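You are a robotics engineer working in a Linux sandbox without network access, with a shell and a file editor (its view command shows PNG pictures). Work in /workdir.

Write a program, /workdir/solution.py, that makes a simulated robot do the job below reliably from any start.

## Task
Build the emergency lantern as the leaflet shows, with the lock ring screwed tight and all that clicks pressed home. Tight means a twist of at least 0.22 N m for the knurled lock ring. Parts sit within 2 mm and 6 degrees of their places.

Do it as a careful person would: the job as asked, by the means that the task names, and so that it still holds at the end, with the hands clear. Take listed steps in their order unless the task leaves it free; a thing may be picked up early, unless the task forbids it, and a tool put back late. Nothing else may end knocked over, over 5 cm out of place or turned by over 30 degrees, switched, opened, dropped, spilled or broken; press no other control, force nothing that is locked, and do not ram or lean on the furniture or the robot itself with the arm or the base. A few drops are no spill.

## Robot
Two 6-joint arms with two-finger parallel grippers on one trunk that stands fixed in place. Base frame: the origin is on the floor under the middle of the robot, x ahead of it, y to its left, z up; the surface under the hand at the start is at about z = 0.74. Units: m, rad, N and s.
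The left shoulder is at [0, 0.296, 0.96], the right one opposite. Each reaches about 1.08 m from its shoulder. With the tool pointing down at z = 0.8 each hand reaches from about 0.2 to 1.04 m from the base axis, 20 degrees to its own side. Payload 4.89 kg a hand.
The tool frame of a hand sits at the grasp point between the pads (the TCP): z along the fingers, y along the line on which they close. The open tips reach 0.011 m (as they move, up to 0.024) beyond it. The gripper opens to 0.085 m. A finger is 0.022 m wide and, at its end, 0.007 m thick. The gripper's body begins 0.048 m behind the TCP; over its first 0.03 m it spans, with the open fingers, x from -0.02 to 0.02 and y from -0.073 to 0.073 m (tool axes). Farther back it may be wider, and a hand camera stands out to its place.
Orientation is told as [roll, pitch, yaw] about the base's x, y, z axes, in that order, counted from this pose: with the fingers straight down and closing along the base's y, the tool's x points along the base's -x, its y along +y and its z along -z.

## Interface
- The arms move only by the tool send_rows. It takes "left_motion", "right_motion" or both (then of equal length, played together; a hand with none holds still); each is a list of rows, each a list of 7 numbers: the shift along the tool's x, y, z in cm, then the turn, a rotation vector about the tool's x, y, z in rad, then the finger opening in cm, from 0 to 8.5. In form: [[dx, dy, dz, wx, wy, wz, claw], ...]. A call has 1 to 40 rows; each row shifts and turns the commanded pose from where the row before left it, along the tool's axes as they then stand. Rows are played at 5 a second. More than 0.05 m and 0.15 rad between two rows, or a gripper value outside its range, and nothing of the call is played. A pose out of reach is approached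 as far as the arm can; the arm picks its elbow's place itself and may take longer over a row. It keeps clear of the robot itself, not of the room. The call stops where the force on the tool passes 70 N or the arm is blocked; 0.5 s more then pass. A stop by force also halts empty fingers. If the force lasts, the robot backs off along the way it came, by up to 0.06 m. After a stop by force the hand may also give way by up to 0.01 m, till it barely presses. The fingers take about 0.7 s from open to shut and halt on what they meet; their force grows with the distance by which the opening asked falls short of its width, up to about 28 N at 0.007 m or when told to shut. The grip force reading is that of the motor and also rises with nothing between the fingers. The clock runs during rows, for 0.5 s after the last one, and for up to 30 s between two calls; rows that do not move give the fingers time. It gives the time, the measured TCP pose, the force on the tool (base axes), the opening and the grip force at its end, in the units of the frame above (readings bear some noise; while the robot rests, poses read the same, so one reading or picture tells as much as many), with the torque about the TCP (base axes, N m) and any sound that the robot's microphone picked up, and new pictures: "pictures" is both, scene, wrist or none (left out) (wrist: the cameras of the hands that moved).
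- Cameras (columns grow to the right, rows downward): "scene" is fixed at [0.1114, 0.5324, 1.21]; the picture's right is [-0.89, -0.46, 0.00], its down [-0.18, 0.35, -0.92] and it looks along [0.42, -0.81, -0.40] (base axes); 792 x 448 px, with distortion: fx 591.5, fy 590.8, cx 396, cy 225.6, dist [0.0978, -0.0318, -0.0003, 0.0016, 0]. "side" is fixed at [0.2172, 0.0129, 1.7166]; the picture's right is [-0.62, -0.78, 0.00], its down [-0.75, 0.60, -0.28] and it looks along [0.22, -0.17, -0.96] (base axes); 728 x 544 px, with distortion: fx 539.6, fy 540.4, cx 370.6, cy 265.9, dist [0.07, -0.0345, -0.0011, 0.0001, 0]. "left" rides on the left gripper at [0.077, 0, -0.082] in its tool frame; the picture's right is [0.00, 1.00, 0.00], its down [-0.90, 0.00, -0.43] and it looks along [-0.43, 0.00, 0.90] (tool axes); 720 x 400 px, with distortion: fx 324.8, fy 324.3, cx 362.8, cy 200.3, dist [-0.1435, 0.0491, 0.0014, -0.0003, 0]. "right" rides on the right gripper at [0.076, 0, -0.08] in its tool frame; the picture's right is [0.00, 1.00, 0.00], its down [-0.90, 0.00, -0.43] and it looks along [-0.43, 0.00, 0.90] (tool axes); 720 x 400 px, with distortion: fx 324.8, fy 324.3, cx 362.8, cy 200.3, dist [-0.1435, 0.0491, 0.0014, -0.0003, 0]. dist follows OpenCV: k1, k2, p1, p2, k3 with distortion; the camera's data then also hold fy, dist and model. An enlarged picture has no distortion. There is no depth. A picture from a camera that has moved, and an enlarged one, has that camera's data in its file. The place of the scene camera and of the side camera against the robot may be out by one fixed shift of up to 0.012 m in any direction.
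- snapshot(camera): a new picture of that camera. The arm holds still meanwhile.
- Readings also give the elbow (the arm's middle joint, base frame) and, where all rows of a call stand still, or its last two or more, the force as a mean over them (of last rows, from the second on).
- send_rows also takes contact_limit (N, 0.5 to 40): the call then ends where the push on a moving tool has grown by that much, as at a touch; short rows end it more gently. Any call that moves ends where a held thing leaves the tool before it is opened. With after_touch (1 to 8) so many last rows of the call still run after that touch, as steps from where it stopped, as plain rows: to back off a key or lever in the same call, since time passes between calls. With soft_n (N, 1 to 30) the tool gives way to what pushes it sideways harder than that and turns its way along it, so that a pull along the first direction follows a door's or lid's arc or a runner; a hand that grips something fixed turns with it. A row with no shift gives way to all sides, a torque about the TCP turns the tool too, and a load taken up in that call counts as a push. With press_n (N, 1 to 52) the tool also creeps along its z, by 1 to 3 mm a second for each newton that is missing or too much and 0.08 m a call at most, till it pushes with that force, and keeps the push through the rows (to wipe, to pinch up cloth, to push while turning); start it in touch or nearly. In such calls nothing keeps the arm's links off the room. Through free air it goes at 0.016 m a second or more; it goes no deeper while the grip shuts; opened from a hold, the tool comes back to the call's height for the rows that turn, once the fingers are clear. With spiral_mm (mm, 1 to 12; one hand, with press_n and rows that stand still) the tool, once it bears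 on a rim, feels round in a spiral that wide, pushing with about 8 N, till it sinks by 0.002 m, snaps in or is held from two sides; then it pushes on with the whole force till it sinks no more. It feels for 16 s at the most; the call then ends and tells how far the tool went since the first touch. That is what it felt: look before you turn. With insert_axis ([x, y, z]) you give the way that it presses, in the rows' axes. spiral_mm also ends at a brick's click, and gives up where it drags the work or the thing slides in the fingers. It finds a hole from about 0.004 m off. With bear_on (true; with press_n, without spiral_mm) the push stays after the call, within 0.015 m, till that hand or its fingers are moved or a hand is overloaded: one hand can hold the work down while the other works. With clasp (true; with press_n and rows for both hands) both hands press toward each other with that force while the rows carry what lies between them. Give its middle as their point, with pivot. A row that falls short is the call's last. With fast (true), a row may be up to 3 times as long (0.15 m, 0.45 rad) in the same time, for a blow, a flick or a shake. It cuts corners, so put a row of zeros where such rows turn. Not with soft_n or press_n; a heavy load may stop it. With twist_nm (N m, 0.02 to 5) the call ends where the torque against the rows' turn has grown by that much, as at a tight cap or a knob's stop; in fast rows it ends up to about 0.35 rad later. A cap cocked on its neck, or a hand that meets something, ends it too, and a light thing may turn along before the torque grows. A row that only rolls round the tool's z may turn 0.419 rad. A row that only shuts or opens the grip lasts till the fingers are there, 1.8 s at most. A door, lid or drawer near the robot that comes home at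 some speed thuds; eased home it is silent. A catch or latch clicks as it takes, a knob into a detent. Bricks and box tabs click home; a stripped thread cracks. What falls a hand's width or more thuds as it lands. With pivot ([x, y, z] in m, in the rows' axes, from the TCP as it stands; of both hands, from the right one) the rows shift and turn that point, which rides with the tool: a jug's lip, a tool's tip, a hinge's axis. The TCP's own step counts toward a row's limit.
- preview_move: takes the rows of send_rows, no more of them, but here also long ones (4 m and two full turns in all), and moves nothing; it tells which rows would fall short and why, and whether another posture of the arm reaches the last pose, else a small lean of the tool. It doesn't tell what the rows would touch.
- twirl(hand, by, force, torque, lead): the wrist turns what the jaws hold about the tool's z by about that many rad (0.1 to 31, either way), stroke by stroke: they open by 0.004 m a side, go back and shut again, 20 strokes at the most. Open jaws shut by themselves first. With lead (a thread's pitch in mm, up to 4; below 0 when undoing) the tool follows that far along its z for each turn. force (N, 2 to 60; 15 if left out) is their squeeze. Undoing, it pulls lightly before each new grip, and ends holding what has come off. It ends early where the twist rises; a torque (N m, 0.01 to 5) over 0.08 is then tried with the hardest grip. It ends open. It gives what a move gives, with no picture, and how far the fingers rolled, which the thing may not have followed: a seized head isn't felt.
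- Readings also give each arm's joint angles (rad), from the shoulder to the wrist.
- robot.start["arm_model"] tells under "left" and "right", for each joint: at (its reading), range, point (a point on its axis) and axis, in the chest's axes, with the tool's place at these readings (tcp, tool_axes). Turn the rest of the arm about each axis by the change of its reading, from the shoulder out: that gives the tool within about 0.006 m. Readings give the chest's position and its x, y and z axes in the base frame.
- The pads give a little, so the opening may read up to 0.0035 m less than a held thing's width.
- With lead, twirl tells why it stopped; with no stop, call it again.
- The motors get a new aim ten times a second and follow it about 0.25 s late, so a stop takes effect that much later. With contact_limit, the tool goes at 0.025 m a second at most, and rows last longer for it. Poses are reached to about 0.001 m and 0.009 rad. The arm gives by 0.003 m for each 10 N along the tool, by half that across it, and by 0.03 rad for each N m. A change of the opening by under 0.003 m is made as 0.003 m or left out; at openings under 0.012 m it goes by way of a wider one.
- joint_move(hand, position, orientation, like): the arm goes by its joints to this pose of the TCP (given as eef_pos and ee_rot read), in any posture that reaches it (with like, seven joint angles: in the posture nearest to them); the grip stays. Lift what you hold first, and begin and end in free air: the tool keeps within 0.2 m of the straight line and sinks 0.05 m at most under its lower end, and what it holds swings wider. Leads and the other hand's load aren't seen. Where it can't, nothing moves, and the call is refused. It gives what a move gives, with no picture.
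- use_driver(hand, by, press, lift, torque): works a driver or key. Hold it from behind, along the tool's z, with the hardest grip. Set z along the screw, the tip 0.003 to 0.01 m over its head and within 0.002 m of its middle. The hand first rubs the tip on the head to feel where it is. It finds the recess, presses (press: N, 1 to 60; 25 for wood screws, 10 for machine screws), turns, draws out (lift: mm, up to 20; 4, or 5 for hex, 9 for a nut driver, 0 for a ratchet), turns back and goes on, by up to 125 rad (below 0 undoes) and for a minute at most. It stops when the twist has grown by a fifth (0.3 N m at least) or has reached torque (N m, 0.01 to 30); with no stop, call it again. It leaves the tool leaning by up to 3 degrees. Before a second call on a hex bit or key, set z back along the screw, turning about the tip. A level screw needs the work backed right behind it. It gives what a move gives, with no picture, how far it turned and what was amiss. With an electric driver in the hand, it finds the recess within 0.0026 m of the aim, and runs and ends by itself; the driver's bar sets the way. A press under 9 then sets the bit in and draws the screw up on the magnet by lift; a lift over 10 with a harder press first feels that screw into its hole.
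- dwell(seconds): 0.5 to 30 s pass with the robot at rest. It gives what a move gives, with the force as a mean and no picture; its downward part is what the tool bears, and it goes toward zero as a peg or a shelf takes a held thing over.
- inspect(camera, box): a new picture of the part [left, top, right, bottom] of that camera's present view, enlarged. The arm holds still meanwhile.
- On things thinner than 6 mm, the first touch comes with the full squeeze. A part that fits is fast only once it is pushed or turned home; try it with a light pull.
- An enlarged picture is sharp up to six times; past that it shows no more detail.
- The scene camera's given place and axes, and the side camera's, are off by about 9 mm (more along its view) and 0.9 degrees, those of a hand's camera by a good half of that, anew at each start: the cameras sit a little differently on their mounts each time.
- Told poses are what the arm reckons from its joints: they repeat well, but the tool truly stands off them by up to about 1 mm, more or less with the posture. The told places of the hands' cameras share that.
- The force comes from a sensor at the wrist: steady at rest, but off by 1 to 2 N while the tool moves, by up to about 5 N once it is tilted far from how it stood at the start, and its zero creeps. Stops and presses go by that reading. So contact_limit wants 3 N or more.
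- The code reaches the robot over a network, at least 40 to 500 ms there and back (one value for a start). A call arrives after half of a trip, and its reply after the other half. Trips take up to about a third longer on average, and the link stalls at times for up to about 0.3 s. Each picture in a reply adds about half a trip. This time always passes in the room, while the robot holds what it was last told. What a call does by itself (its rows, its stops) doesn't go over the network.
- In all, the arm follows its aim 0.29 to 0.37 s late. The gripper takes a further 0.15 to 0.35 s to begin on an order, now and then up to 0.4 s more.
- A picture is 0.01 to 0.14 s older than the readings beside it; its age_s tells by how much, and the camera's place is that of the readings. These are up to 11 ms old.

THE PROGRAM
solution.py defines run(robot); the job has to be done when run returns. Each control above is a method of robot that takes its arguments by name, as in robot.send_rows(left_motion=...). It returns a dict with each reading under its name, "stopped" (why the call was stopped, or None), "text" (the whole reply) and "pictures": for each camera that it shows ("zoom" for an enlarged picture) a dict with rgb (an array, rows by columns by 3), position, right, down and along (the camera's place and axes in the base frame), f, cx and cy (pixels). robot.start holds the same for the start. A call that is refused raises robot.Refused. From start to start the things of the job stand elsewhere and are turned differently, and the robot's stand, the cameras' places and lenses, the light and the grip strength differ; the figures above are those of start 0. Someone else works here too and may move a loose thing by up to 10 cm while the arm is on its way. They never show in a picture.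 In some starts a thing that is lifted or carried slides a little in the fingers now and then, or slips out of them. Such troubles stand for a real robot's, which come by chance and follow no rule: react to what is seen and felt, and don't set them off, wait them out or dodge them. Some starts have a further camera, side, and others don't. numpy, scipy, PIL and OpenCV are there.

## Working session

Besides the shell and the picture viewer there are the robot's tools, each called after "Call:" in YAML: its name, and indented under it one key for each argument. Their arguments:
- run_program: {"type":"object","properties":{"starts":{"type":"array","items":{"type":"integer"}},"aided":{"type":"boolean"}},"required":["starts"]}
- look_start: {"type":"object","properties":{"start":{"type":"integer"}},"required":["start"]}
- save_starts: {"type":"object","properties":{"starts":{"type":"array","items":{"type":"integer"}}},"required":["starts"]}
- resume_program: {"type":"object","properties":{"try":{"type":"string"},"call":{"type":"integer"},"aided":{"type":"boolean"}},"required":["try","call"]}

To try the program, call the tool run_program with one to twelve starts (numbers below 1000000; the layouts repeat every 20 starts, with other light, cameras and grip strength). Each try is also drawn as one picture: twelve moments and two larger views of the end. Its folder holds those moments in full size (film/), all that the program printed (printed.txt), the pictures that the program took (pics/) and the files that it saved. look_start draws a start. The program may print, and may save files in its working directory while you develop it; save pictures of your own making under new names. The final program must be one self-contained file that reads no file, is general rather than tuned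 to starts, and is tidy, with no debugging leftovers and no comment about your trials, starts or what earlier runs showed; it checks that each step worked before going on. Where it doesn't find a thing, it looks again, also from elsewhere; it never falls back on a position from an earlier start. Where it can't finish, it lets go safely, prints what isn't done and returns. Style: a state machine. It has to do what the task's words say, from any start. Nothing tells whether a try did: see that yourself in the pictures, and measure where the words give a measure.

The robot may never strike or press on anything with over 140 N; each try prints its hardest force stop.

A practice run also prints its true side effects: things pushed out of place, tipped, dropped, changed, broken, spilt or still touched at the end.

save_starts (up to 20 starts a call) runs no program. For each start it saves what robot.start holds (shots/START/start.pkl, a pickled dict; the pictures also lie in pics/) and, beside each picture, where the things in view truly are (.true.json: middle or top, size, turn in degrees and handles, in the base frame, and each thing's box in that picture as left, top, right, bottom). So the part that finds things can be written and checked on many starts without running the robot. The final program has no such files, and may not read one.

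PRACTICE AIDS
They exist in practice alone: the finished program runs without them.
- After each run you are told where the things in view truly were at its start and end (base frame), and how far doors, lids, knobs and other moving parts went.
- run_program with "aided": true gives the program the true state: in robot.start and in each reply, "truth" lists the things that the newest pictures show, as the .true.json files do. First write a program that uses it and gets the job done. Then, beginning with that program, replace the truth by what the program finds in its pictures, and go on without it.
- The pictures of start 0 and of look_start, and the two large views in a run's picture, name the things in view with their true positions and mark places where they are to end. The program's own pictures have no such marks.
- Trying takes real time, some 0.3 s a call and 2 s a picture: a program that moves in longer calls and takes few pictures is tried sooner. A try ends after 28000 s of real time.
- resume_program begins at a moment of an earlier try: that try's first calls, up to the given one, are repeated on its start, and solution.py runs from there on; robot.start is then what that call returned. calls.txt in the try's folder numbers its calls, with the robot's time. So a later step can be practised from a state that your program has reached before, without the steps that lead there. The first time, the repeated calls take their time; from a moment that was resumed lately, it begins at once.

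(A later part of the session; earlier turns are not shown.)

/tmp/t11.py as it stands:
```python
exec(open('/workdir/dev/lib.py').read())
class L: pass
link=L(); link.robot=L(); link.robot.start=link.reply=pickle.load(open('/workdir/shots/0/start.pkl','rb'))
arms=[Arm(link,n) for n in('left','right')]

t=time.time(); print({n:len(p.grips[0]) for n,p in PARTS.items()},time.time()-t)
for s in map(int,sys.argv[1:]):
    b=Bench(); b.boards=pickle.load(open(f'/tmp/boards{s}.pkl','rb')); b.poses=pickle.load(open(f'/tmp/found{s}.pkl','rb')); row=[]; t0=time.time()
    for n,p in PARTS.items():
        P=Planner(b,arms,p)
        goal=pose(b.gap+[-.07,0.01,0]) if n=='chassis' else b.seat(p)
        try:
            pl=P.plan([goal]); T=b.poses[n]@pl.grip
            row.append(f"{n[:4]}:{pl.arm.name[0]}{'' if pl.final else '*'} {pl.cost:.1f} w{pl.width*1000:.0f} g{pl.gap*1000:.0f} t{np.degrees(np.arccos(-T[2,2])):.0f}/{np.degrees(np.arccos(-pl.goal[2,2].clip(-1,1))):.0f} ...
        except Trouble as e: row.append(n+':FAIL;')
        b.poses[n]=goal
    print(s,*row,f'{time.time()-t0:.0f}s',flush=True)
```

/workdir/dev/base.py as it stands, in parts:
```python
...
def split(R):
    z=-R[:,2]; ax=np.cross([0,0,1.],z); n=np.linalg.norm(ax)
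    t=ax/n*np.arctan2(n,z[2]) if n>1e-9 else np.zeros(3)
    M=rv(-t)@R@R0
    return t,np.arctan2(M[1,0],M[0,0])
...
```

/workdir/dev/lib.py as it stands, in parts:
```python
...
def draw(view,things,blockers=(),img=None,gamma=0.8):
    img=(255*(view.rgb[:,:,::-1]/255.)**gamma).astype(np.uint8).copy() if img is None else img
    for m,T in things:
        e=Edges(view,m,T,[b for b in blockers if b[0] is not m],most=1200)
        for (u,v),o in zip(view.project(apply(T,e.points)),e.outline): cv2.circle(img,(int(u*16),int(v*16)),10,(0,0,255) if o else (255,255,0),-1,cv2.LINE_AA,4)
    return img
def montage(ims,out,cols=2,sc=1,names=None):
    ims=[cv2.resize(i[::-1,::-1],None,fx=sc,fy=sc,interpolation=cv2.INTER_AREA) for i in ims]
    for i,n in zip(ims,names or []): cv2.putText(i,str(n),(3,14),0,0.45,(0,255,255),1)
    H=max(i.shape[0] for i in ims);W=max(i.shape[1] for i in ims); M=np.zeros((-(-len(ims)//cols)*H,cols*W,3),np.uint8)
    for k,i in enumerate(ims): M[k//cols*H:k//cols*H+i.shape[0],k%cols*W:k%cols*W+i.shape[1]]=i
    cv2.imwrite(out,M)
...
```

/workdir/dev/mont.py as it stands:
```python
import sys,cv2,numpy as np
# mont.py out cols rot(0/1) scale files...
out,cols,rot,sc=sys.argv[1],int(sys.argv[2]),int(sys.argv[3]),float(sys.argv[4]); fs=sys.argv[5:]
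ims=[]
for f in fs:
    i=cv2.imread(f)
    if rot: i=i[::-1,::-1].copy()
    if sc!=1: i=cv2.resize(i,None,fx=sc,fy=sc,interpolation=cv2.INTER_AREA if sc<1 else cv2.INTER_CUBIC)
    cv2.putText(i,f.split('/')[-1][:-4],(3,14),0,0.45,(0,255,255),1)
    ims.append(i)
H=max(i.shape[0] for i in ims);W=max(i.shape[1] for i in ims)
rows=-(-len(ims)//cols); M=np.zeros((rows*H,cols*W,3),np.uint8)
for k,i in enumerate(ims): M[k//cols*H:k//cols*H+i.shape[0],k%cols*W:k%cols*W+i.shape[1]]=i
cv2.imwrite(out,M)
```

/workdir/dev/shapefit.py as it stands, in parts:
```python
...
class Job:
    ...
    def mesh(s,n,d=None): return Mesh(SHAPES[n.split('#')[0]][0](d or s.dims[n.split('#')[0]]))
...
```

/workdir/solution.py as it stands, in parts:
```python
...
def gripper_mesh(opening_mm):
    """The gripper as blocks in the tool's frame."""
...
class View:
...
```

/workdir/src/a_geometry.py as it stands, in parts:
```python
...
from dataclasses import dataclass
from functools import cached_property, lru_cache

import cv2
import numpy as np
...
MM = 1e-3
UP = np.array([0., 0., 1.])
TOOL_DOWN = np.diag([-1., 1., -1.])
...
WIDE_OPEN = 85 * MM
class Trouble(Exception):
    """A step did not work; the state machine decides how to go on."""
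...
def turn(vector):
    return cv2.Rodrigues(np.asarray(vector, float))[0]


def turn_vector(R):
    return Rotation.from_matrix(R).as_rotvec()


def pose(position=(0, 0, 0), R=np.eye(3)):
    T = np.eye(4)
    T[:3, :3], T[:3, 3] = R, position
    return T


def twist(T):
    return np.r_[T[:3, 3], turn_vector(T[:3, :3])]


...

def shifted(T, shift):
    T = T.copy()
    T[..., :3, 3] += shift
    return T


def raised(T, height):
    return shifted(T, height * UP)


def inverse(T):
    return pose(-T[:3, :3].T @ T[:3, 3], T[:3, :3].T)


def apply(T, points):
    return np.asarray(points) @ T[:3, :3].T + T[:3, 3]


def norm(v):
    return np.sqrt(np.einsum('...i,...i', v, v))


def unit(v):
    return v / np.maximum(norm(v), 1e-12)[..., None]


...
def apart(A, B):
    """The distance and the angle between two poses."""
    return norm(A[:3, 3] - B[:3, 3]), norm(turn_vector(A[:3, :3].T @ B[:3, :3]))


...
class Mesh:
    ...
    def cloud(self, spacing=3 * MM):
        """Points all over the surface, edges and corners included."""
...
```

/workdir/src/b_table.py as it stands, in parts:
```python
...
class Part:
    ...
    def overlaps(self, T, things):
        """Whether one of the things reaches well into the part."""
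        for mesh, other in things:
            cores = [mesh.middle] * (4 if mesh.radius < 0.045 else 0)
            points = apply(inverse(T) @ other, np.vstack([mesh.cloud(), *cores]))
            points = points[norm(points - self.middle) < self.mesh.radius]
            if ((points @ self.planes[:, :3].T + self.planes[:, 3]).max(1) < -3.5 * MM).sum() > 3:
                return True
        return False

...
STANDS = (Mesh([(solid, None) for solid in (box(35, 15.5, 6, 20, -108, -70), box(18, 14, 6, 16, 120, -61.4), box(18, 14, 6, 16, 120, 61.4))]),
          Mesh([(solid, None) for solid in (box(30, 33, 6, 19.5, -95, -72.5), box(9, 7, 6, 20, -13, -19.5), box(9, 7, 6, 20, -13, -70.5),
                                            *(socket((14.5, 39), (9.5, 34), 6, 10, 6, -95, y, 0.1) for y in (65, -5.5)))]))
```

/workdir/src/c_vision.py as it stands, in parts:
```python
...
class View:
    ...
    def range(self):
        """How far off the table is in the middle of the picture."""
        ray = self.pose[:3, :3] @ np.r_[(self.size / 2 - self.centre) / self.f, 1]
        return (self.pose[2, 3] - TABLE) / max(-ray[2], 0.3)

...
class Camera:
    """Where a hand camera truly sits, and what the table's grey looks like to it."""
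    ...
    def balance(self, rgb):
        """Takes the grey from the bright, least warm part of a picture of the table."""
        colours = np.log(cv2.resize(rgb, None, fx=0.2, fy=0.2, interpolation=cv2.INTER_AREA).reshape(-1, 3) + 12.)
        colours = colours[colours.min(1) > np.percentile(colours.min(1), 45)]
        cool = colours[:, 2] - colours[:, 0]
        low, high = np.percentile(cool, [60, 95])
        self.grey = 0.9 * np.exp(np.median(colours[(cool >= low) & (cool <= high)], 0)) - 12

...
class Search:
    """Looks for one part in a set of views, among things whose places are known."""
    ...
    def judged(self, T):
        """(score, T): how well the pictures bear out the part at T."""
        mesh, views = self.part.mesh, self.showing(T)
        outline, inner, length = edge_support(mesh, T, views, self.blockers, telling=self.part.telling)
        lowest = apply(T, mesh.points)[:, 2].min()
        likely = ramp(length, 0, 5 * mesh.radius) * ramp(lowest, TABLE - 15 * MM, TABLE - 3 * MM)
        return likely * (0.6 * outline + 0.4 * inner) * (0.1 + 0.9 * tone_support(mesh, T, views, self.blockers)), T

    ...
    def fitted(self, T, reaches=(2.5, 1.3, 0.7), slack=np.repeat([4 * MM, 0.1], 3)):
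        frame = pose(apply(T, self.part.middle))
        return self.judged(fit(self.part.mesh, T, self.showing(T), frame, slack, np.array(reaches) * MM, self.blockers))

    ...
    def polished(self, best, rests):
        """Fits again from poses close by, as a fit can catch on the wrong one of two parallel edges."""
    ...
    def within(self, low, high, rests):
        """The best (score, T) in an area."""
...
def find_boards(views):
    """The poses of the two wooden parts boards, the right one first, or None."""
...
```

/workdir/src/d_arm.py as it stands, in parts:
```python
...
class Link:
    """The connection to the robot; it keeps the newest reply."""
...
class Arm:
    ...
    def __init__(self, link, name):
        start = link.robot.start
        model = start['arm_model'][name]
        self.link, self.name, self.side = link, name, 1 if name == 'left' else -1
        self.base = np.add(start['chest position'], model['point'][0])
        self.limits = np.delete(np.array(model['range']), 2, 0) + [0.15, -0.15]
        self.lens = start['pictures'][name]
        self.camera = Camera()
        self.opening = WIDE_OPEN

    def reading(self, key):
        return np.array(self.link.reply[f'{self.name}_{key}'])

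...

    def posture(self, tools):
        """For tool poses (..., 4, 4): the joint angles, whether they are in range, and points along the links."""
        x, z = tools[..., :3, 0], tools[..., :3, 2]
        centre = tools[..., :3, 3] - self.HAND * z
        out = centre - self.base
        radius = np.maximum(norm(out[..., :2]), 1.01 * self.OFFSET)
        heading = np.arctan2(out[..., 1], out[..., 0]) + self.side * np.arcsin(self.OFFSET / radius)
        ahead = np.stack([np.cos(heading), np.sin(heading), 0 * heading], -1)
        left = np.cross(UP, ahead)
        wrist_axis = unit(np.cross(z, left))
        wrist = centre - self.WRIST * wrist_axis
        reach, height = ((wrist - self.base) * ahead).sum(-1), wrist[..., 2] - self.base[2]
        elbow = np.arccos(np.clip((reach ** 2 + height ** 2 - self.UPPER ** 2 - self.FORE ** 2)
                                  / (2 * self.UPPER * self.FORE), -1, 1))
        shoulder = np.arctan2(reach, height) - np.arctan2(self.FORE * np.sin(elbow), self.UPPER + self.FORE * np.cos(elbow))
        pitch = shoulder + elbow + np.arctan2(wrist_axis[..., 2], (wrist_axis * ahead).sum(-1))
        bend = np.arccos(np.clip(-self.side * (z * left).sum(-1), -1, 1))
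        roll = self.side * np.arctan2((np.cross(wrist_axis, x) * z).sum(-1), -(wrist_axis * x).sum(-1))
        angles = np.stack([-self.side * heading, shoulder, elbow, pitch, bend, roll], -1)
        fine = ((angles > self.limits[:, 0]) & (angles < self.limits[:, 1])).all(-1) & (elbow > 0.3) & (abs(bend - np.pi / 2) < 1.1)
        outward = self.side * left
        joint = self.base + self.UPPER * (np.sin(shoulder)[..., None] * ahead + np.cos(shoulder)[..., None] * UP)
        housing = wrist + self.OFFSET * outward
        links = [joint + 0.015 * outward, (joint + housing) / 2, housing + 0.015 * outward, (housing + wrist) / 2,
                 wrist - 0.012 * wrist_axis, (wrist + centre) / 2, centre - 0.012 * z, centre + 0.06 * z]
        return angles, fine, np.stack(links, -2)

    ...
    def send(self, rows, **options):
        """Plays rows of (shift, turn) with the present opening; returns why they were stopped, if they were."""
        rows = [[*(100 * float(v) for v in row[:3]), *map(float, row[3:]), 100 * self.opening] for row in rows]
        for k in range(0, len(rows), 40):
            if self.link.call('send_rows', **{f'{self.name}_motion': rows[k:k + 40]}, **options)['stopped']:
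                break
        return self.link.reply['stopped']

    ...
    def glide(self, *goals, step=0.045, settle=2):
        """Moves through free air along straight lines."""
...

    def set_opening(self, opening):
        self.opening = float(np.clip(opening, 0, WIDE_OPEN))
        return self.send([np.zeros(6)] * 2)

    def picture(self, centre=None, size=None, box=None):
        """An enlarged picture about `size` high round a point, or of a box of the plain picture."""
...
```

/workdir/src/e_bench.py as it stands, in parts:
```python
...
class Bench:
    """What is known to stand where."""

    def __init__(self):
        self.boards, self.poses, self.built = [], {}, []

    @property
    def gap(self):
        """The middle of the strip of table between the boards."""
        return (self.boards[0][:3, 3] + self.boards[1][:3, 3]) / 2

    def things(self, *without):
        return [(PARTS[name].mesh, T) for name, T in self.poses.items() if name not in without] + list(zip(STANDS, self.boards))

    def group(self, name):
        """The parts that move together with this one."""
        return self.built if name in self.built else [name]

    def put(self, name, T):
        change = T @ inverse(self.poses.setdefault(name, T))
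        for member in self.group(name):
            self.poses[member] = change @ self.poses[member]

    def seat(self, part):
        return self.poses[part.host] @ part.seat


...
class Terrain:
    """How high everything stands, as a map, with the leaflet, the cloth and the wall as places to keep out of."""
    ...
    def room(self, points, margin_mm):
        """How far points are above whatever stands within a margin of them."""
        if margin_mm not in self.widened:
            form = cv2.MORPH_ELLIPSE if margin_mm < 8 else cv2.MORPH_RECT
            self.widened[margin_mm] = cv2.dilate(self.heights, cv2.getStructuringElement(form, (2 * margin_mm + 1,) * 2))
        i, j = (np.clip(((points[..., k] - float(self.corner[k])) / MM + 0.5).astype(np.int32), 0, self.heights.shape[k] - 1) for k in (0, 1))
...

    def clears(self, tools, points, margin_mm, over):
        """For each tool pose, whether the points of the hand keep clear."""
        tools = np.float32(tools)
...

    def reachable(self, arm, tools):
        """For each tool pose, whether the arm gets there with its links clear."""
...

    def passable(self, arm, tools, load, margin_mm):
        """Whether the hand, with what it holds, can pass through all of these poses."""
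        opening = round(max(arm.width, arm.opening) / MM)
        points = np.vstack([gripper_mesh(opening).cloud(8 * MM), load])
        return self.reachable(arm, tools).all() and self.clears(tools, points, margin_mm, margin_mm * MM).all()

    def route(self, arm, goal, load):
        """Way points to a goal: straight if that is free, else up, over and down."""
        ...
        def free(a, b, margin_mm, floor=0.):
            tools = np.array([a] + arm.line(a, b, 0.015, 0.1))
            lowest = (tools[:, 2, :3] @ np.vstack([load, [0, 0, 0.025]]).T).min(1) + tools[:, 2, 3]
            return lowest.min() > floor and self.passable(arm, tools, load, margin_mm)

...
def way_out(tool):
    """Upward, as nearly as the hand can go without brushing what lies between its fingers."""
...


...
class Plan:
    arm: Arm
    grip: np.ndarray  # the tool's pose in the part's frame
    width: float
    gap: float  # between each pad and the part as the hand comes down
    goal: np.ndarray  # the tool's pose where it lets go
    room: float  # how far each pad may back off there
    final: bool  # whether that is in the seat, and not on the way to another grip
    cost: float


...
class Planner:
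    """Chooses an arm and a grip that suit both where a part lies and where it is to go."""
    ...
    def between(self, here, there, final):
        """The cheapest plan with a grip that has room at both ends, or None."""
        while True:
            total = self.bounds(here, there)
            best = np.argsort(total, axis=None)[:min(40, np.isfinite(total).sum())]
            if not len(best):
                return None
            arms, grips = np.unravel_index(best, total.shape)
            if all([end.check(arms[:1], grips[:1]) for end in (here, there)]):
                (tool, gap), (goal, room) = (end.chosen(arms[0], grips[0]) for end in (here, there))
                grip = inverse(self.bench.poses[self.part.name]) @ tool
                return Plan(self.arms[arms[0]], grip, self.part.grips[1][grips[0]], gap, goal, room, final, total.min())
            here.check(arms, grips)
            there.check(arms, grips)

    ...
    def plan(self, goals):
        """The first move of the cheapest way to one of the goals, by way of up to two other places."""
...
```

```bash
cd /workdir && python3 - <<'EOF'
p='src/a_geometry.py'; s=open(p).read()
s=s.replace("from functools import cached_property, lru_cache\n","from functools import cached_property, lru_cache\nfrom itertools import product\n")
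s=s.replace('''def shifted(T, shift):''','''def hand_down(position, yaw=0.):
    return pose(position, turn(yaw * UP) @ TOOL_DOWN)


def shifted(T, shift):''')
open(p,'w').write(s)

p='src/d_arm.py'; s=open(p).read()
s=s.replace('''        self.opening = WIDE_OPEN

''','''        self.opening = WIDE_OPEN
        self.part, self.grip = None, None  # what the hand holds, and the tool's pose in that part's frame

''',1)
s=s.replace('''    def posture(self, tools):''','''    @property
    def carried(self):
        return self.tool @ inverse(self.grip)

    @property
    def load(self):
        """Points on what the hand holds, in the tool's frame."""
        return apply(inverse(self.grip), self.part.mesh.cloud(8 * MM)) if self.part else np.zeros((0, 3))

    def posture(self, tools):''')
s=s.replace('''    def set_opening(self, opening):''','''    def aim(self, goal, tolerance=0.3 * MM):
        """Goes to a pose close by and corrects what the joints' friction leaves over."""
        for _ in range(5):
            self.glide(goal, step=0.015, settle=1)
            distance, angle = apart(self.tool, goal)
            if distance < tolerance and angle < 20 * tolerance:
                break

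    def feel(self, shift, limit, step=2 * MM):
        """Moves straight until the push has grown by limit; returns whether it did."""
        count = int(np.ceil(norm(shift) / step))
        stopped = self.send([np.r_[shift @ self.tool[:3, :3] / count, 0, 0, 0]] * count, contact_limit=limit)
        return bool(stopped)

    def set_opening(self, opening):''')
open(p,'w').write(s)

p='src/e_bench.py'; s=open(p).read()
s=s.replace('''    def passable(self, arm, tools, load, margin_mm):
        """Whether the hand, with what it holds, can pass through all of these poses."""
        opening = round(max(arm.width, arm.opening) / MM)
        points = np.vstack([gripper_mesh(opening).cloud(8 * MM), load])
        return self.reachable(arm, tools).all() and self.clears(tools, points, margin_mm, margin_mm * MM).all()

    def route(self, arm, goal, load):''','''    def passable(self, arm, tools, margin_mm):
        """For each tool pose, whether the arm and the hand, with what it holds, have room there."""
        points = np.vstack([gripper_mesh(round(opening / MM)).cloud(8 * MM) for opening in {arm.width, arm.opening}] + [arm.load])
        return self.reachable(arm, tools) & self.clears(tools, points, margin_mm, margin_mm * MM)

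    def route(self, arm, goal):''')
s=s.replace("np.vstack([load, [0, 0, 0.025]])","np.vstack([arm.load, [0, 0, 0.025]])").replace("self.passable(arm, tools, load, margin_mm)","self.passable(arm, tools, margin_mm).all()")
s=s.replace("    goal: np.ndarray  # the tool's pose where it lets go\n","    place: np.ndarray  # the part's pose where the hand lets go\n")
s=s.replace("gap, goal, room, final,","gap, goal @ inverse(grip), room, final,")
open(p,'w').write(s)
EOF
sed -i 's/pl.goal\[2,2\]/(pl.place@pl.grip)[2,2]/' /tmp/t11.py
cat > src/f_workshop.py <<'EOF'
# ---------------------------------------------------------------- moving and looking

class Workshop:
    """Takes the hands from place to place, looks at things, and keeps the bench up to date."""
    SEEN = 0.4  # the score from which a part counts as found

    def __init__(self, robot):
        self.link, self.bench = Link(robot), Bench()
        self.arms = self.right, self.left = Arm(self.link, 'right'), Arm(self.link, 'left')

    def terrain(self, arm):
        return Terrain(self.bench, *(self.bench.group(arm.part.name) if arm.part else ()))

    def park(self, arm):
        goal = hand_down(arm.base + [0.25, 0, 0.17])
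        if apart(arm.tool, goal)[0] > 0.02:
            arm.glide(*self.terrain(arm).route(arm, goal), settle=0)

    def travel(self, arm, goal):
        self.park(self.left if arm is self.right else self.right)
        arm.glide(*self.terrain(arm).route(arm, goal))

    def over(self, arm, tool, way, least):
        """The first pose with room all round on the way out from a pose."""
        tools = np.array([shifted(tool, distance * way) for distance in np.arange(least, 0.17, 0.005)])
        return tools[np.argmax(self.terrain(arm).passable(arm, tools, 12))]

    def nearest_arm(self, point):
        return min(self.arms, key=lambda arm: norm(arm.base - point))

    def calibrate(self, arm):
        """Fits the hand's camera to its finger pads, with the table behind them; returns a picture of the table."""
        attempts = []
        for y, yaw in product((0.33, 0.22, 0.27) if arm is self.right else (-0.1, -0.2, 0), (0, 0.6 * arm.side)):
            start, goal = arm.tool, hand_down([0.46, -y, 1.13], yaw)
            arm.glide(raised(start, max(0, 1.1 - start[2, 3])), goal)
            arm.camera = Camera()
            arm.camera.balance(arm.picture(box=[0, 0, 720, 400]).rgb)
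            support = arm.camera.calibrate([arm.picture(box=box) for box in ([170, 190, 570, 400], [110, 220, 340, 400], [400, 220, 630, 400])])
            attempts.append((support, arm.camera))
            if support > 0.72:
                break
        support, arm.camera = max(attempts, key=first)
        if support < 0.55:
            raise Trouble(f'the {arm.name} camera does not show its fingers clearly')
        return arm.picture(box=[0, 0, 720, 400])

    def scan(self, arm, centre, yaws):
        """Pictures of the table round a point, from two or more sides."""
        views = []
        for yaw in yaws:
            ahead = turn(yaw * UP)[:, 0]
            tools = np.array([hand_down(centre - (0.093 + short) * ahead + [0, aside, 0.259], yaw)
                              for aside in (0, 0.03, 0.06, 0.1) for short in (0, 0.04, 0.08)])
            fine = self.terrain(arm).passable(arm, tools, 15)
            if fine.any():
                self.travel(arm, tools[np.argmax(fine)])
                views += [arm.picture(centre + distance * ahead + 0.01 * UP, 0.23) for distance in (-0.095, 0.085)]
        return views

    def search(self, part, views, *without):
        return Search(part, views, self.bench.things(part.name, *without))

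    def viewpoints(self, arm, part, count):
        """Poses from which the hand's camera sees a part close up, from sides as different as can be."""
        point, radius = apply(self.bench.poses[part.name], part.mesh.middle), part.mesh.radius
        options = list(product(np.arange(12) * np.pi / 6, (0.35, 0), (0, 0.04, 0.09), (0, -0.07, 0.07)))
        tools = np.array([hand_down(point, yaw) @ pose(R=turn([0, -lean, 0])) @ pose([0, aside, -0.055 - radius - back])
                          for yaw, lean, back, aside in options])
        rays = unit((tools @ arm.camera.mount)[:, :3, 3] - point)
        sight = Terrain(self.bench, *self.bench.group(part.name)).room(point + rays[:, None] * np.arange(0.01, 0.15, 0.005)[:, None], 2)
        costs = np.array([0.5 * (0.35 - lean) + 4 * back + 2 * abs(aside) for _, lean, back, aside in options]) + (sight.min(1) < 0)
        costs[~self.terrain(arm).passable(arm, tools, 15)] = np.inf
        chosen = []
        for _ in range(count):
            best = np.argmin(costs + 1.5 * np.max(rays @ rays[chosen].T, axis=1, initial=0))
            if costs[best] < np.inf:
                chosen.append(best)
                costs[best] = np.inf
        rolls = arm.posture(tools)[0][:, 5]
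        return tools[sorted(chosen, key=lambda k: -abs(rolls[k] - rolls[chosen].min()))]

    def picture_of(self, arm, part, T=None, spare=1.):
        T = self.bench.poses[part.name] if T is None else T
        return arm.picture(apply(T, part.mesh.middle), spare * (0.025 + 1.7 * part.mesh.radius))

    def close_views(self, arm, part, count):
        views = []
        for tool in self.viewpoints(arm, part, count):
            self.travel(arm, tool)
            views.append(self.picture_of(arm, part))
        return views

    def locate(self, arm, part):
        """Looks at a loose part from three sides and notes how it lies."""
        search = self.search(part, self.close_views(arm, part, 3))
        score, T = search.polished(search.fitted(self.bench.poses[part.name], (4, 2, 1, 0.6)), tuple(SIDES))
        note('locate', part.name, score, T, search.views)
        if score < self.SEEN:
            raise Trouble(f'the {part.name} is not where it was')
        self.bench.poses[part.name] = T

    def refit(self, part, views, slack=(3 * MM, 3 * MM, MM, 0.003, 0.003, 0.04), *without):
        """Notes where a part that stands on something is now; returns how well the pictures show it."""
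        search = self.search(part, views, *without)
        score, T = search.fitted(self.bench.poses[part.name], (3, 1.5, 0.8, 0.5), slack)
        note('refit', part.name, score, T, views, self.bench.poses[part.name])
        if score > 0.6 * self.SEEN:
            self.bench.put(part.name, T)
        return score

    def check_grip(self, arm):
        """Looks at how the part sits between the fingers; returns the picture."""
        part = arm.part
        view = self.picture_of(arm, part, arm.carried)
        search = Search(part, [view], [])
        slack = 2 * MM, 0.3 * MM, 2 * MM, 0.01, 0.06, 0.01
        frame = view.tool @ pose(0.012 * UP)
        score, T = search.judged(fit(part.mesh, arm.carried, [view], frame, slack, np.array([2.5, 1.3, 0.7, 0.4]) * MM, search.blockers))
        note('grip', part.name, score, T, [view], arm.carried, frame)
        arm.grip = inverse(T) @ view.tool
        self.bench.poses[part.name] = T
        return view


class Handling(Workshop):
    """Picks parts up, sets them down and fits them."""

    def pick(self, part, plan):
        arm = plan.arm
        arm.opening = min(plan.width + 2 * plan.gap, WIDE_OPEN)
        way = way_out(self.bench.poses[part.name] @ plan.grip)
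        self.travel(arm, self.over(arm, self.bench.poses[part.name] @ plan.grip, way, 0.03))
        before = self.bench.poses[part.name]
        if self.refit(part, [self.picture_of(arm, part)], (2 * MM, 2 * MM, 0.5 * MM, 0.005, 0.005, 0.02)) < 0.6 * self.SEEN:
            raise Trouble(f'the {part.name} is no longer where it was')
        if part.ways == ROUND:
            self.bench.poses[part.name] = shifted(before, (self.bench.poses[part.name] - before)[:3, 3])
        tool = self.bench.poses[part.name] @ plan.grip
        distance = norm((arm.tool - tool)[:3, 3])
        arm.aim(shifted(tool, (distance - 8 * MM) * way), 0.6 * MM)
        arm.feel(tool[:3, 3] - arm.tool[:3, 3] + 2.5 * MM * way, 5, 4 * MM)
        note('reach', tool, arm)
        if norm((arm.tool - tool)[:3, 3]) > 5 * MM:
            raise Trouble(f'the fingers met something on the way to the {part.name}')
        arm.aim(tool, 0.4 * MM)
        note('reach', tool, arm)
        off = twist(inverse(tool) @ arm.tool) * [1, 0, 1, 0, 1, 0]
        arm.set_opening(0)
        note('closed', tool, arm)
        if not -4 * MM < arm.width - plan.width < 1.5 * MM:
            raise Trouble(f'the fingers did not close on the {part.name}')
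        arm.part, arm.grip = part, plan.grip @ pose(off[:3], turn(off[3:]))
        arm.feel(0.015 * UP, 15, 3 * MM)
        arm.glide(self.over(arm, arm.tool, UP, 0.02))
        self.check_grip(arm)

    def release(self, arm, plan):
        part = arm.part
        self.bench.poses[part.name] = arm.carried
        arm.set_opening(plan.width + 2 * plan.room)
        arm.part = None
        self.withdraw(arm)

    def withdraw(self, arm):
        arm.glide(self.over(arm, arm.tool, way_out(arm.tool), 0.02), step=0.015, settle=0)

    def set_down(self, plan):
        arm = plan.arm
        self.travel(arm, self.over(arm, plan.place @ arm.grip, UP, 0.03))
        self.check_grip(arm)
        arm.aim(raised(plan.place @ arm.grip, 5 * MM), 0.6 * MM)
        arm.feel(-9 * MM * UP, 3, MM)
        note('down', plan.place @ arm.grip, arm)
        self.release(arm, plan)

    def insert(self, plan):
        arm, part = plan.arm, plan.arm.part
        host, way = PARTS[part.host], inverse(self.bench.seat(part)) @ plan.place

        def goal(height=0.):
            return raised(self.bench.seat(part) @ way @ arm.grip, height)

        hover = self.over(arm, goal(), UP, part.entry + 0.02)
        outlook = shifted(hover, 0.05 * UP - 0.03 * hover[:3, 0] * [1, 1, 0])
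        self.travel(arm, outlook if self.terrain(arm).passable(arm, outlook[None], 12)[0] else hover)
        self.bench.poses[part.name] = arm.carried
        self.refit(host, [self.picture_of(arm, host)])
        arm.aim(goal(hover[2, 3] - goal()[2, 3]), MM)
        self.check_grip(arm)
        self.refit(host, [self.picture_of(arm, host)], (MM, MM, 0.7 * MM, 0.002, 0.002, 0.01))
        for height in (9 * MM, 3 * MM):
            arm.aim(goal(part.entry + height))
            note('aim', goal(), arm)
        self.picture_of(arm, part, arm.carried)
        for limit in (6, 8, 8, 8, 8):
            arm.feel((goal(-limit / 3 * MM - 2 * MM) - arm.tool)[2, 3] * UP, limit, 1.5 * MM)
            note('push', goal(), arm)
            if abs(arm.tool[2, 2]) < 0.9: break
        arm.send([np.zeros(6)] * 2, press_n=30); note('press', goal(), arm)
        arm.aim(arm.tool); arm.send([np.r_[0.004 * UP @ arm.tool[:3, :3], 0, 0, 0]]); note('ease', goal(), arm)
        self.check_grip(arm)
        self.release(arm, plan)
        self.bench.poses[part.name] = self.bench.seat(part) @ way

    def seat_error(self, arm, part):
        """Looks from two sides at how far a part is off its seat: the shift and the angle."""
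        host = PARTS[part.host]
        views, wide = [], []
        for tool in self.viewpoints(arm, part, 2):
            self.travel(arm, tool)
            views.append(self.picture_of(arm, part))
            wide.append(self.picture_of(arm, host))
        self.refit(host, wide)
        expected = self.bench.poses[part.name]
        score, T = self.search(part, views).fitted(expected, (4, 2, 1, 0.5))
        note('seated', part.name, score, T, views, expected)
EOF
cat > src/g_machine.py <<'EOF'
# ---------------------------------------------------------------- the job

class Job:
    """The state machine. Each state is a method that returns the next state."""

    def __init__(self, robot):
        self.shop = Handling(robot)
        self.bench = self.shop.bench
        self.part, self.plan, self.overviews = None, None, []

    def run(self, state):
        while state:
            try:
                state = state()
            except Trouble as trouble:
                print(f'{state.__name__}: {trouble}')
                state = None

    def calibrate(self):
        self.overviews = [self.shop.calibrate(arm) for arm in (self.shop.left, self.shop.right)]
        return self.survey

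    def survey(self):
        shop, bench = self.shop, self.bench
        bench.boards = find_boards(self.overviews)
        centres = bench.boards[0][:3, 3], bench.gap, bench.boards[1][:3, 3]
        views = shop.scan(shop.right, centres[0], (0, -1.57)) + shop.scan(shop.right, centres[1], (-0.6, 1))
        views += shop.scan(shop.left, centres[2], (0, 1.57))
        bench.boards = [Search(BOARD, views, []).fitted(T, (8, 4, 2, 1), [0.01, 0.01, 0.5 * MM, 0.001, 0.001, 0.05])[1] for T in bench.boards]
        for name in EASIEST_FIRST:
            centre = centres[0 if name in LAMP_PARTS else 1 if name == 'chassis' else 2]
            score, T = shop.search(PARTS[name], views).within(centre[:2] - [0.19, 0.21], centre[:2] + [0.18, 0.21], PARTS[name].rests)
            note('survey', name, score, T, [])
            bench.poses[name] = T
        return self.choose

    def choose(self):
        self.part = next((part for name, part in PARTS.items() if name not in self.bench.built), None)
        return self.locate if self.part else None

    def make_plan(self):
        part = self.part
        goals = [self.bench.seat(part)] if part.host else [pose(self.bench.gap + [-0.07, 0.01, 0])]
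        return Planner(self.bench, self.shop.arms, part).plan(goals)

    def locate(self):
        self.shop.locate(self.make_plan().arm, self.part)
        self.plan = self.make_plan()
        return self.pick

    def pick(self):
        self.shop.pick(self.part, self.plan)
        return self.insert if self.plan.final and self.part.host else self.set_down

    def set_down(self):
        self.shop.set_down(self.plan)
        if not self.plan.final:
            return self.locate
        self.shop.locate(self.plan.arm, self.part)
        self.bench.built.append(self.part.name)
        return self.choose

    def insert(self):
        self.shop.insert(self.plan)
        self.bench.built.append(self.part.name)
        return self.verify

    def verify(self):
        self.shop.seat_error(self.plan.arm, self.part)
        return self.choose


def run(robot):
    job = Job(robot)
    job.run(job.calibrate)
EOF
cat > dev/hooks.py <<'EOF'


# ======== dev hooks
import pickle as _pk, os as _os, time as _time, io as _io
np.set_printoptions(suppress=True,linewidth=200,precision=1)
_D=dict(calls=0,n=0,job=None,truth={},t0=_time.time())
_log=open('log.txt','a',buffering=1); _print=print
def say(*a): _print(f"[{_D['calls']}]",*a,file=_log)
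def print(*a): say('PRINT',*a); _print(*a)
def _tw(T): return np.r_[T[:3,3]*1000,np.degrees(turn_vector(T[:3,:3]))].round(1).tolist()
def _truth(name,T):
    t=[v for k,v in _D['truth'].items() if name in k.split()]
    if not t or T is None: return ''
    t=t[0]; return f"truth_err {((apply(T,PARTS[name].mesh.middle)-t['centre'])*1000).round(0).tolist()} tilt {np.degrees(np.arccos(min(1,T[2,2]))):.0f}/{t['tilt']} yaw {np.degrees(np.arctan2(T[1,0],T[0,0])):.0f}/{t['yaw']}"
def note(kind,*a):
    if not a or isinstance(a[0],str) and len(a)<3: say(kind,*a)
    elif isinstance(a[0],str):
        name,score,T,views=a[:4]; s=''
        if len(a)>4 and T is not None:
            F=a[5] if len(a)>5 else pose(apply(a[4],PARTS[name].mesh.middle)); s=f'moved {_tw(inverse(F)@T@inverse(a[4])@F)}'
        say(kind,name,f'{score:.2f}',s,_truth(name,T))
        if views and T is not None and KEEP:
            things=_D['job'].bench.things(name)
            _pk.dump(dict(name=name,T=T,before=a[4] if len(a)>4 else None,poses=dict(_D['job'].bench.poses),boards=_D['job'].bench.boards,
                views=[dict(jpg=cv2.imencode('.jpg',v.rgb,[1,97])[1],f=v.f,c=v.centre,tool=v.tool,width=v.width,mount=v.camera.mount,grey=v.camera.grey) for v in views]),open(f"v{_D['calls']:04d}_{kind}_{name}.pkl",'wb'))
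    else:
        T,arm=a[:2]; r=arm.link.reply; d=arm.tool
        say(kind,'off',((d-T)[:3,3]*1000).round(1).tolist(),np.degrees(turn_vector(d[:3,:3]@T[:3,:3].T)).round(1).tolist(),'F',arm.reading('wrist_force').tolist(),'M',arm.reading('moment').tolist(),f'w {arm.width*1000:.1f}',(r['stopped'] or '')[:60],*a[2:])
_view=View.__init__
def _vi(self,rgb,f,centre,tool,width,camera): _view(self,rgb,f,centre,tool,width,camera); self.width=width
View.__init__=_vi
_call=Link.call
def _c(self,control,**k):
    _D['calls']+=1; r=_call(self,control,**k)
    for t in r.get('truth',[]) if control=='inspect' else []: _D['truth'][t['name']]=t
    for l in r['text'].split('\n'):
        if any(w in l.lower() for w in('sound','click','thud','heard','slid','fell','short','crack')): say('   >>',l[:200])
    if VERBOSE: open('replies.txt','a').write(f"#{_D['calls']} {control} { {a:b for a,b in k.items() if 'motion' not in a} }\n{r['text']}\n")
    return r
Link.call=_c
class _P(_pk.Pickler):
    def persistent_id(self,o):
        if isinstance(o,Part): return ('part',o.name)
        if isinstance(o,Link): return ('link',)
        if isinstance(o,View): return ('none',)
        if isinstance(o,np.ndarray) and o.size>100000: return ('shape',o.shape)
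    def reducer_override(self,o):
        if type(o).__name__ in globals() and type(o) is globals()[type(o).__name__] and hasattr(o,'__dict__') and not isinstance(o,type) and type(o).__name__ not in('Counter','Rotation','partial'):
            return dict,(),None,None,iter([('__cls',type(o).__name__),*o.__dict__.items()])
        return NotImplemented
def _revive(o,memo):
    if id(o) in memo: return memo[id(o)]
    if type(o) is dict and '__cls' in o:
        n=memo[id(o)]=object.__new__(globals()[o['__cls']]); n.__dict__.update({k:_revive(v,memo) for k,v in o.items() if k!='__cls'}); return n
    if type(o) in(list,tuple): n=memo[id(o)]=type(o)(_revive(v,memo) for v in o); return n
    return o
def _wrap(name):
    f=getattr(Job,name)
    def g(self):
        _D['job']=self; say('==',name,self.part.name if self.part else '',f"clock {self.shop.link.reply['clock']:.0f} real {_time.time()-_D['t0']:.0f} cpu {_time.process_time():.0f}",
            f"{self.plan.arm.name} cost {self.plan.cost:.1f} w {self.plan.width*1000:.0f} gap {self.plan.gap*1000:.0f}/{self.plan.room*1000:.0f} tilt {np.degrees(np.arccos(np.clip(-(self.bench.poses[self.part.name]@self.plan.grip)[2,2],-1,1))):.0f}/{np.degrees(np.arccos(np.clip(-(self.plan.place@self.plan.grip)[2,2],-1,1))):.0f} final {self.plan.final} grip {(self.plan.grip[:3,3]*1000).round(1)}" if name=='pick' else '')
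        with open(f"s{_D['calls']:04d}_{name}.pkl",'wb') as o: _P(o).dump((self,name,_D['calls']))
        if (name,self.part and self.part.name)==STOP: return None
        return f(self)
    g.__name__=name; setattr(Job,name,g)
for _n in STATES:
    if hasattr(Job,_n): _wrap(_n)
_run=run
def run(robot):
    for t in robot.start.get('truth',[]): _D['truth'][t['name']]=t
    if not RESUME: return _run(robot)
    link=Link(robot)
    class U(_pk.Unpickler):
        def persistent_load(self,p): return PARTS[p[1]] if p[0]=='part' else link if p[0]=='link' else None if p[0]=='none' else np.zeros(p[1],np.uint8)
    job,name,_D['calls']=U(open(RESUME,'rb')).load(); job=_revive(job,{}); _D['job']=job
    if 'experiment' in globals(): return experiment(job)
    job.run(getattr(job,name))
EOF
cat > dev/build.sh <<'EOF'
#!/bin/bash
# build.sh final | build.sh [STOP=state,part] [RESUME=path] [EXP=file] [KEEP=0] [VERBOSE=1]
cd /workdir
if [ "$1" = final ]; then cat src/*.py | grep -v '^\s*note(' > solution.py; python3 -m py_compile solution.py; exit; fi
STOP=; RESUME=; EXP=; KEEP=1; VERBOSE=0
for a in "$@"; do eval "$a"; done
[ -n "$RESUME" ] && RESUME=$(realpath $RESUME)
{ echo "import os; os.environ.setdefault('OMP_NUM_THREADS','1'); os.environ.setdefault('OPENBLAS_NUM_THREADS','1')"; cat src/*.py; echo; echo "STOP=tuple('$STOP'.split(',')); RESUME='$RESUME'; KEEP=$KEEP; VERBOSE=$VERBOSE"
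echo "STATES='calibrate survey find locate pick set_down insert press screw verify recover finish give_up'.split()"; cat dev/hooks.py; [ -n "$EXP" ] && cat $EXP; } > solution.py
python3 -m py_compile solution.py
EOF
chmod +x dev/build.sh; dev/build.sh STOP=locate,card VERBOSE=1
```

```text
(no output)
```

Call:
run_program:
  starts: [1]
  aided: true

```text
start 1: the program ran to its end; ended at 66 s after 38 calls; force stops 0; side effects: none; picture: runs/009_start1/film.png
truly, at the start (base frame, m): lantern chassis middle [0.609, -0.173, 0.755], turned 168.0 degrees; blue battery block middle [0.689, 0.165, 0.764], turned -122.0 degrees; red driver card middle [0.59, 0.032, 0.767], turned -94.0 degrees; rocker switch panel middle [0.56, 0.098, 0.762], turned -135.0 degrees; charging jack panel middle [0.576, 0.152, 0.762], turned -79.0 degrees; finned diode block middle [0.481, -0.293, 0.759], turned -135.0 degrees; lamp reflector middle [0.553, -0.287, 0.755], turned 41.0 degrees; white diffuser dome middle [0.57, -0.349, 0.773], turned -90.0 degrees; lantern relay middle [0.459, 0.027, 0.756], turned -28.0 degrees; slotted lantern shell middle [0.695, 0.047, 0.775], turned 140.0 degrees; lantern deck middle [0.66, -0.357, 0.762], turned -90.0 degrees; knurled lock ring middle [0.623, -0.479, 0.751], turned 70.0 degrees; orange dimmer knob middle [0.554, -0.408, 0.753], turned 179.0 degrees; yellow lantern fuse middle [0.548, -0.518, 0.744], turned 130.0 degrees; lantern handle middle [0.725, -0.357, 0.794], turned -90.0 degrees; lantern lamp parts board middle [0.605, -0.357, 0.75], turned -90.0 degrees
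truly, at the end (base frame, m): lantern chassis middle [0.609, -0.173, 0.755], turned 168.0 degrees; blue battery block middle [0.689, 0.165, 0.764], turned -122.0 degrees; red driver card middle [0.59, 0.032, 0.767], turned -94.0 degrees; rocker switch panel middle [0.56, 0.098, 0.762], turned -135.0 degrees; charging jack panel middle [0.576, 0.152, 0.762], turned -79.0 degrees; finned diode block middle [0.481, -0.293, 0.759], turned -135.0 degrees; lamp reflector middle [0.553, -0.287, 0.755], turned 41.0 degrees; white diffuser dome middle [0.57, -0.349, 0.773], turned -90.0 degrees; lantern relay middle [0.459, 0.027, 0.756], turned -28.0 degrees; slotted lantern shell middle [0.695, 0.047, 0.775], turned 140.0 degrees; lantern deck middle [0.66, -0.357, 0.762], turned -90.0 degrees; knurled lock ring middle [0.623, -0.479, 0.751], turned 70.0 degrees; orange dimmer knob middle [0.554, -0.408, 0.753], turned 179.0 degrees; yellow lantern fuse middle [0.548, -0.518, 0.744], turned 130.0 degrees; lantern handle middle [0.725, -0.357, 0.794], turned -90.0 degrees; lantern leaflet middle [0.888, -0.052, 0.873], turned -92.0 degrees
locate: the chassis is not where it was
```

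```bash
cd /workdir && cat runs/009_start1/log.txt; ls runs/009_start1; cat > dev/show.py <<'EOF'
"""show.py out.png files... : overlays of logged fits (red = fitted), cropped round the part"""
exec(open('/workdir/dev/lib.py').read())
def load(f):
    d=pickle.load(open(f,'rb')); V=[]
    for e in d['views']:
        c=Camera(); c.mount,c.grey=e['mount'],e['grey']; V.append(View(cv2.imdecode(e['jpg'],1),e['f'],e['c'],e['tool'],e['width'],c))
    b=Bench(); b.poses=d['poses']; b.boards=d['boards']
    return d,V,b
if __name__=='__main__':
    ims=[];names=[]; opt=dict(a.split('=') for a in sys.argv[2:] if '=' in a)
    for f in [a for a in sys.argv[2:] if '=' not in a]:
        d,V,b=load(f)
        for v in V[:int(opt.get('n',9))]:
            im=draw(v,[] if 'raw' in opt else [(PARTS[d['name']].mesh,d[opt.get('T','T')])],[v.gripper,*([] if '_grip_' in f else b.things(d['name']))],gamma=float(opt.get('g',.7)))
            c=int(opt.get('crop',110)); ims.append(im[:,c:720-c]); names.append(os.path.basename(f)[:-4])
    montage(ims,sys.argv[1],int(opt.get('cols',3)),float(opt.get('sc',.8)),names)
EOF
python3 dev/show.py /tmp/a.png runs/009_start1/v*locate*
```

```text
[0] == calibrate  clock 0 real 0 cpu 0 
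[12] == survey  clock 7 real 15 cpu 3 
[32] survey deck 0.72  truth_err [1.0, -0.0, 2.0] tilt 0/0 yaw -90/-90.0
[32] survey shell 0.84  truth_err [1.0, 1.0, -0.0] tilt 0/0 yaw 140/140.0
[32] survey handle 0.06  truth_err [-124.0, 163.0, 1.0] tilt 2/0 yaw -12/-90.0
[32] survey chassis 0.01  truth_err [68.0, 19.0, 3.0] tilt 4/0 yaw 35/168.0
[32] survey battery 0.69  truth_err [0.0, 2.0, 0.0] tilt 0/0 yaw -122/-122.0
[32] survey card 0.63  truth_err [0.0, 0.0, -0.0] tilt 2/2 yaw -94/-94.0
[32] survey dome 0.72  truth_err [0.0, -0.0, 0.0] tilt 0/0 yaw -176/-90.0
[32] survey ring 0.64  truth_err [1.0, -1.0, -0.0] tilt 10/10 yaw -179/70.0
[32] survey knob 0.71  truth_err [0.0, -1.0, 0.0] tilt 1/0 yaw -171/179.0
[32] survey fuse 0.82  truth_err [-0.0, -1.0, -0.0] tilt 91/90 yaw 106/130.0
[32] survey diode 0.54  truth_err [-0.0, -0.0, 0.0] tilt 2/0 yaw -180/-135.0
[32] survey relay 0.66  truth_err [-1.0, 1.0, 1.0] tilt 95/95 yaw 152/-28.0
[32] survey rocker 0.56  truth_err [-0.0, 2.0, -1.0] tilt 3/0 yaw -134/-135.0
[32] survey jack 0.59  truth_err [0.0, 1.0, 0.0] tilt 0/0 yaw -79/-79.0
[32] survey reflector 0.55  truth_err [0.0, -0.0, -0.0] tilt 0/0 yaw -180/41.0
[32] == locate chassis clock 36 real 54 cpu 20 
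[38] locate chassis 0.03  truth_err [65.0, 15.0, 0.0] tilt 0/0 yaw 33/168.0
[38] PRINT locate: the chassis is not where it was
calls.txt
film
film.png
log.txt
pics
printed.txt
replies.txt
s0000_calibrate.pkl
s0012_survey.pkl
s0032_locate.pkl
solution.py
v0038_locate_chassis.pkl
```

View /tmp/a.png

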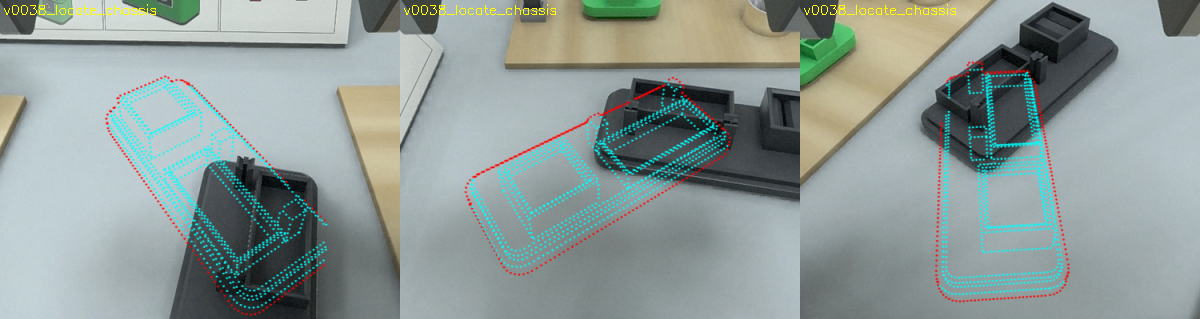

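```bash
cd /workdir && ls runs/009_start1/pics | grep png | tr '\n' ' '; python3 dev/mont.py /tmp/a.png 4 1 0.5 $(ls runs/009_start1/pics/*.png | sed -n 9,20p); grep -A32 '^#13' runs/009_start1/replies.txt | cut -c1-200
```

```text
000_left.png 000_right.png 000_scene.png 000_side.png 002_zoom.png 003_zoom.png 004_zoom.png 005_zoom.png 006_zoom.png 009_zoom.png 010_zoom.png 011_zoom.png 012_zoom.png 013_zoom.png 017_zoom.png 018_zoom.png 020_zoom.png 021_zoom.png 024_zoom.png 025_zoom.png 027_zoom.png 028_zoom.png 032_zoom.png 033_zoom.png 036_zoom.png 037_zoom.png 040_zoom.png 042_zoom.png 045_zoom.png #13 send_rows {}
clock: 12.1
left_eef_pos: [0.311, 0.4204, 1.1282]
left_ee_rot: [-0.005, -0.002, 0.0]
left_wrist_force: [0.2, -0.4, 0.2]
left_moment: [0.09, 0.03, -0.03]
left_width: 0.0853
left_grip_force: 0.0
left_joint angles: [-0.571, -0.691, 0.0, 2.049, 1.354, 1.566, -0.571]
left_elbow: [-0.1639, 0.2679, 1.287]
right_eef_pos: [0.4598, -0.3302, 1.1301]
right_ee_rot: [0.002, 0.002, 0.002]
right_wrist_force: [0.2, 0.0, 0.2]
right_moment: [0.0, 0.01, 0.0]
right_width: 0.0853
right_grip_force: 0.1
right_joint angles: [-0.113, -0.25, 0.0, 1.819, 1.569, 1.569, -0.115]
right_elbow: [-0.0431, -0.4011, 1.372]
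left joints allow a turn about the tool's z of: [2.443, -3.491]
chest position: [0.0002, -0.0, 0.96]
chest axes: [[1.0, 0.0001, -0.0001], [-0.0001, 1.0, 0.0], [0.0001, 0.0, 1.0]]
#14 send_rows {}
clock: 14.2
left_eef_pos: [0.3111, 0.4204, 1.1284]
left_ee_rot: [-0.003, 0.0, 0.0]
left_wrist_force: [0.4, -0.3, 0.4]
left_mean force: [0.2, -0.3, 0.46]
left_moment: [0.06, 0.06, -0.02]
left_width: 0.0853
left_grip_force: 0.1
left_joint angles: [-0.569, -0.691, 0.0, 2.049, 1.356, 1.567, -0.569]
left_elbow: [-0.1639, 0.2679, 1.287]
right_eef_pos: [0.5122, -0.3554, 0.9994]
```

View /tmp/a.png

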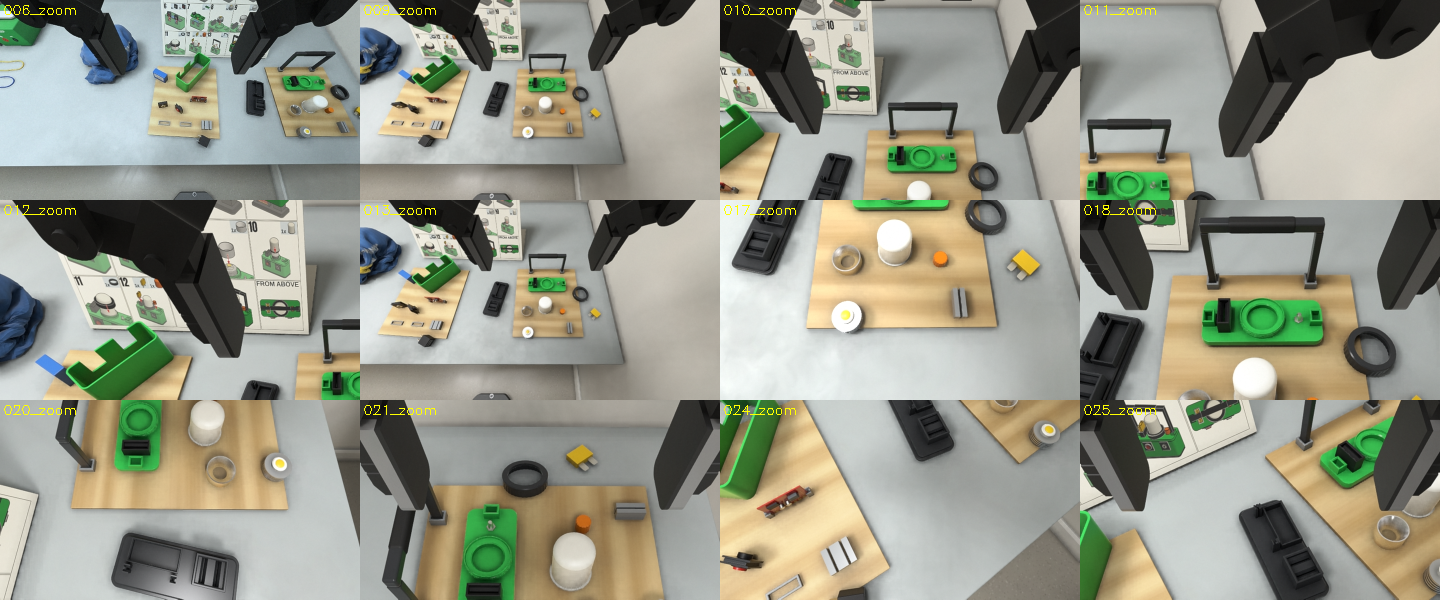

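```bash
cd /workdir && python3 - <<'EOF'
p='src/b_table.py'; s=open(p).read()
s=s.replace('''        """Whether one of the things reaches well into the part."""
        for mesh, other in things:
''','''        """Whether one of the things, other than a stand, reaches well into the part."""
        for mesh, other in (thing for thing in things if thing[0] not in STANDS):
''')
open(p,'w').write(s)
EOF
dev/build.sh STOP=locate,card VERBOSE=1
```

```text
(no output)
```

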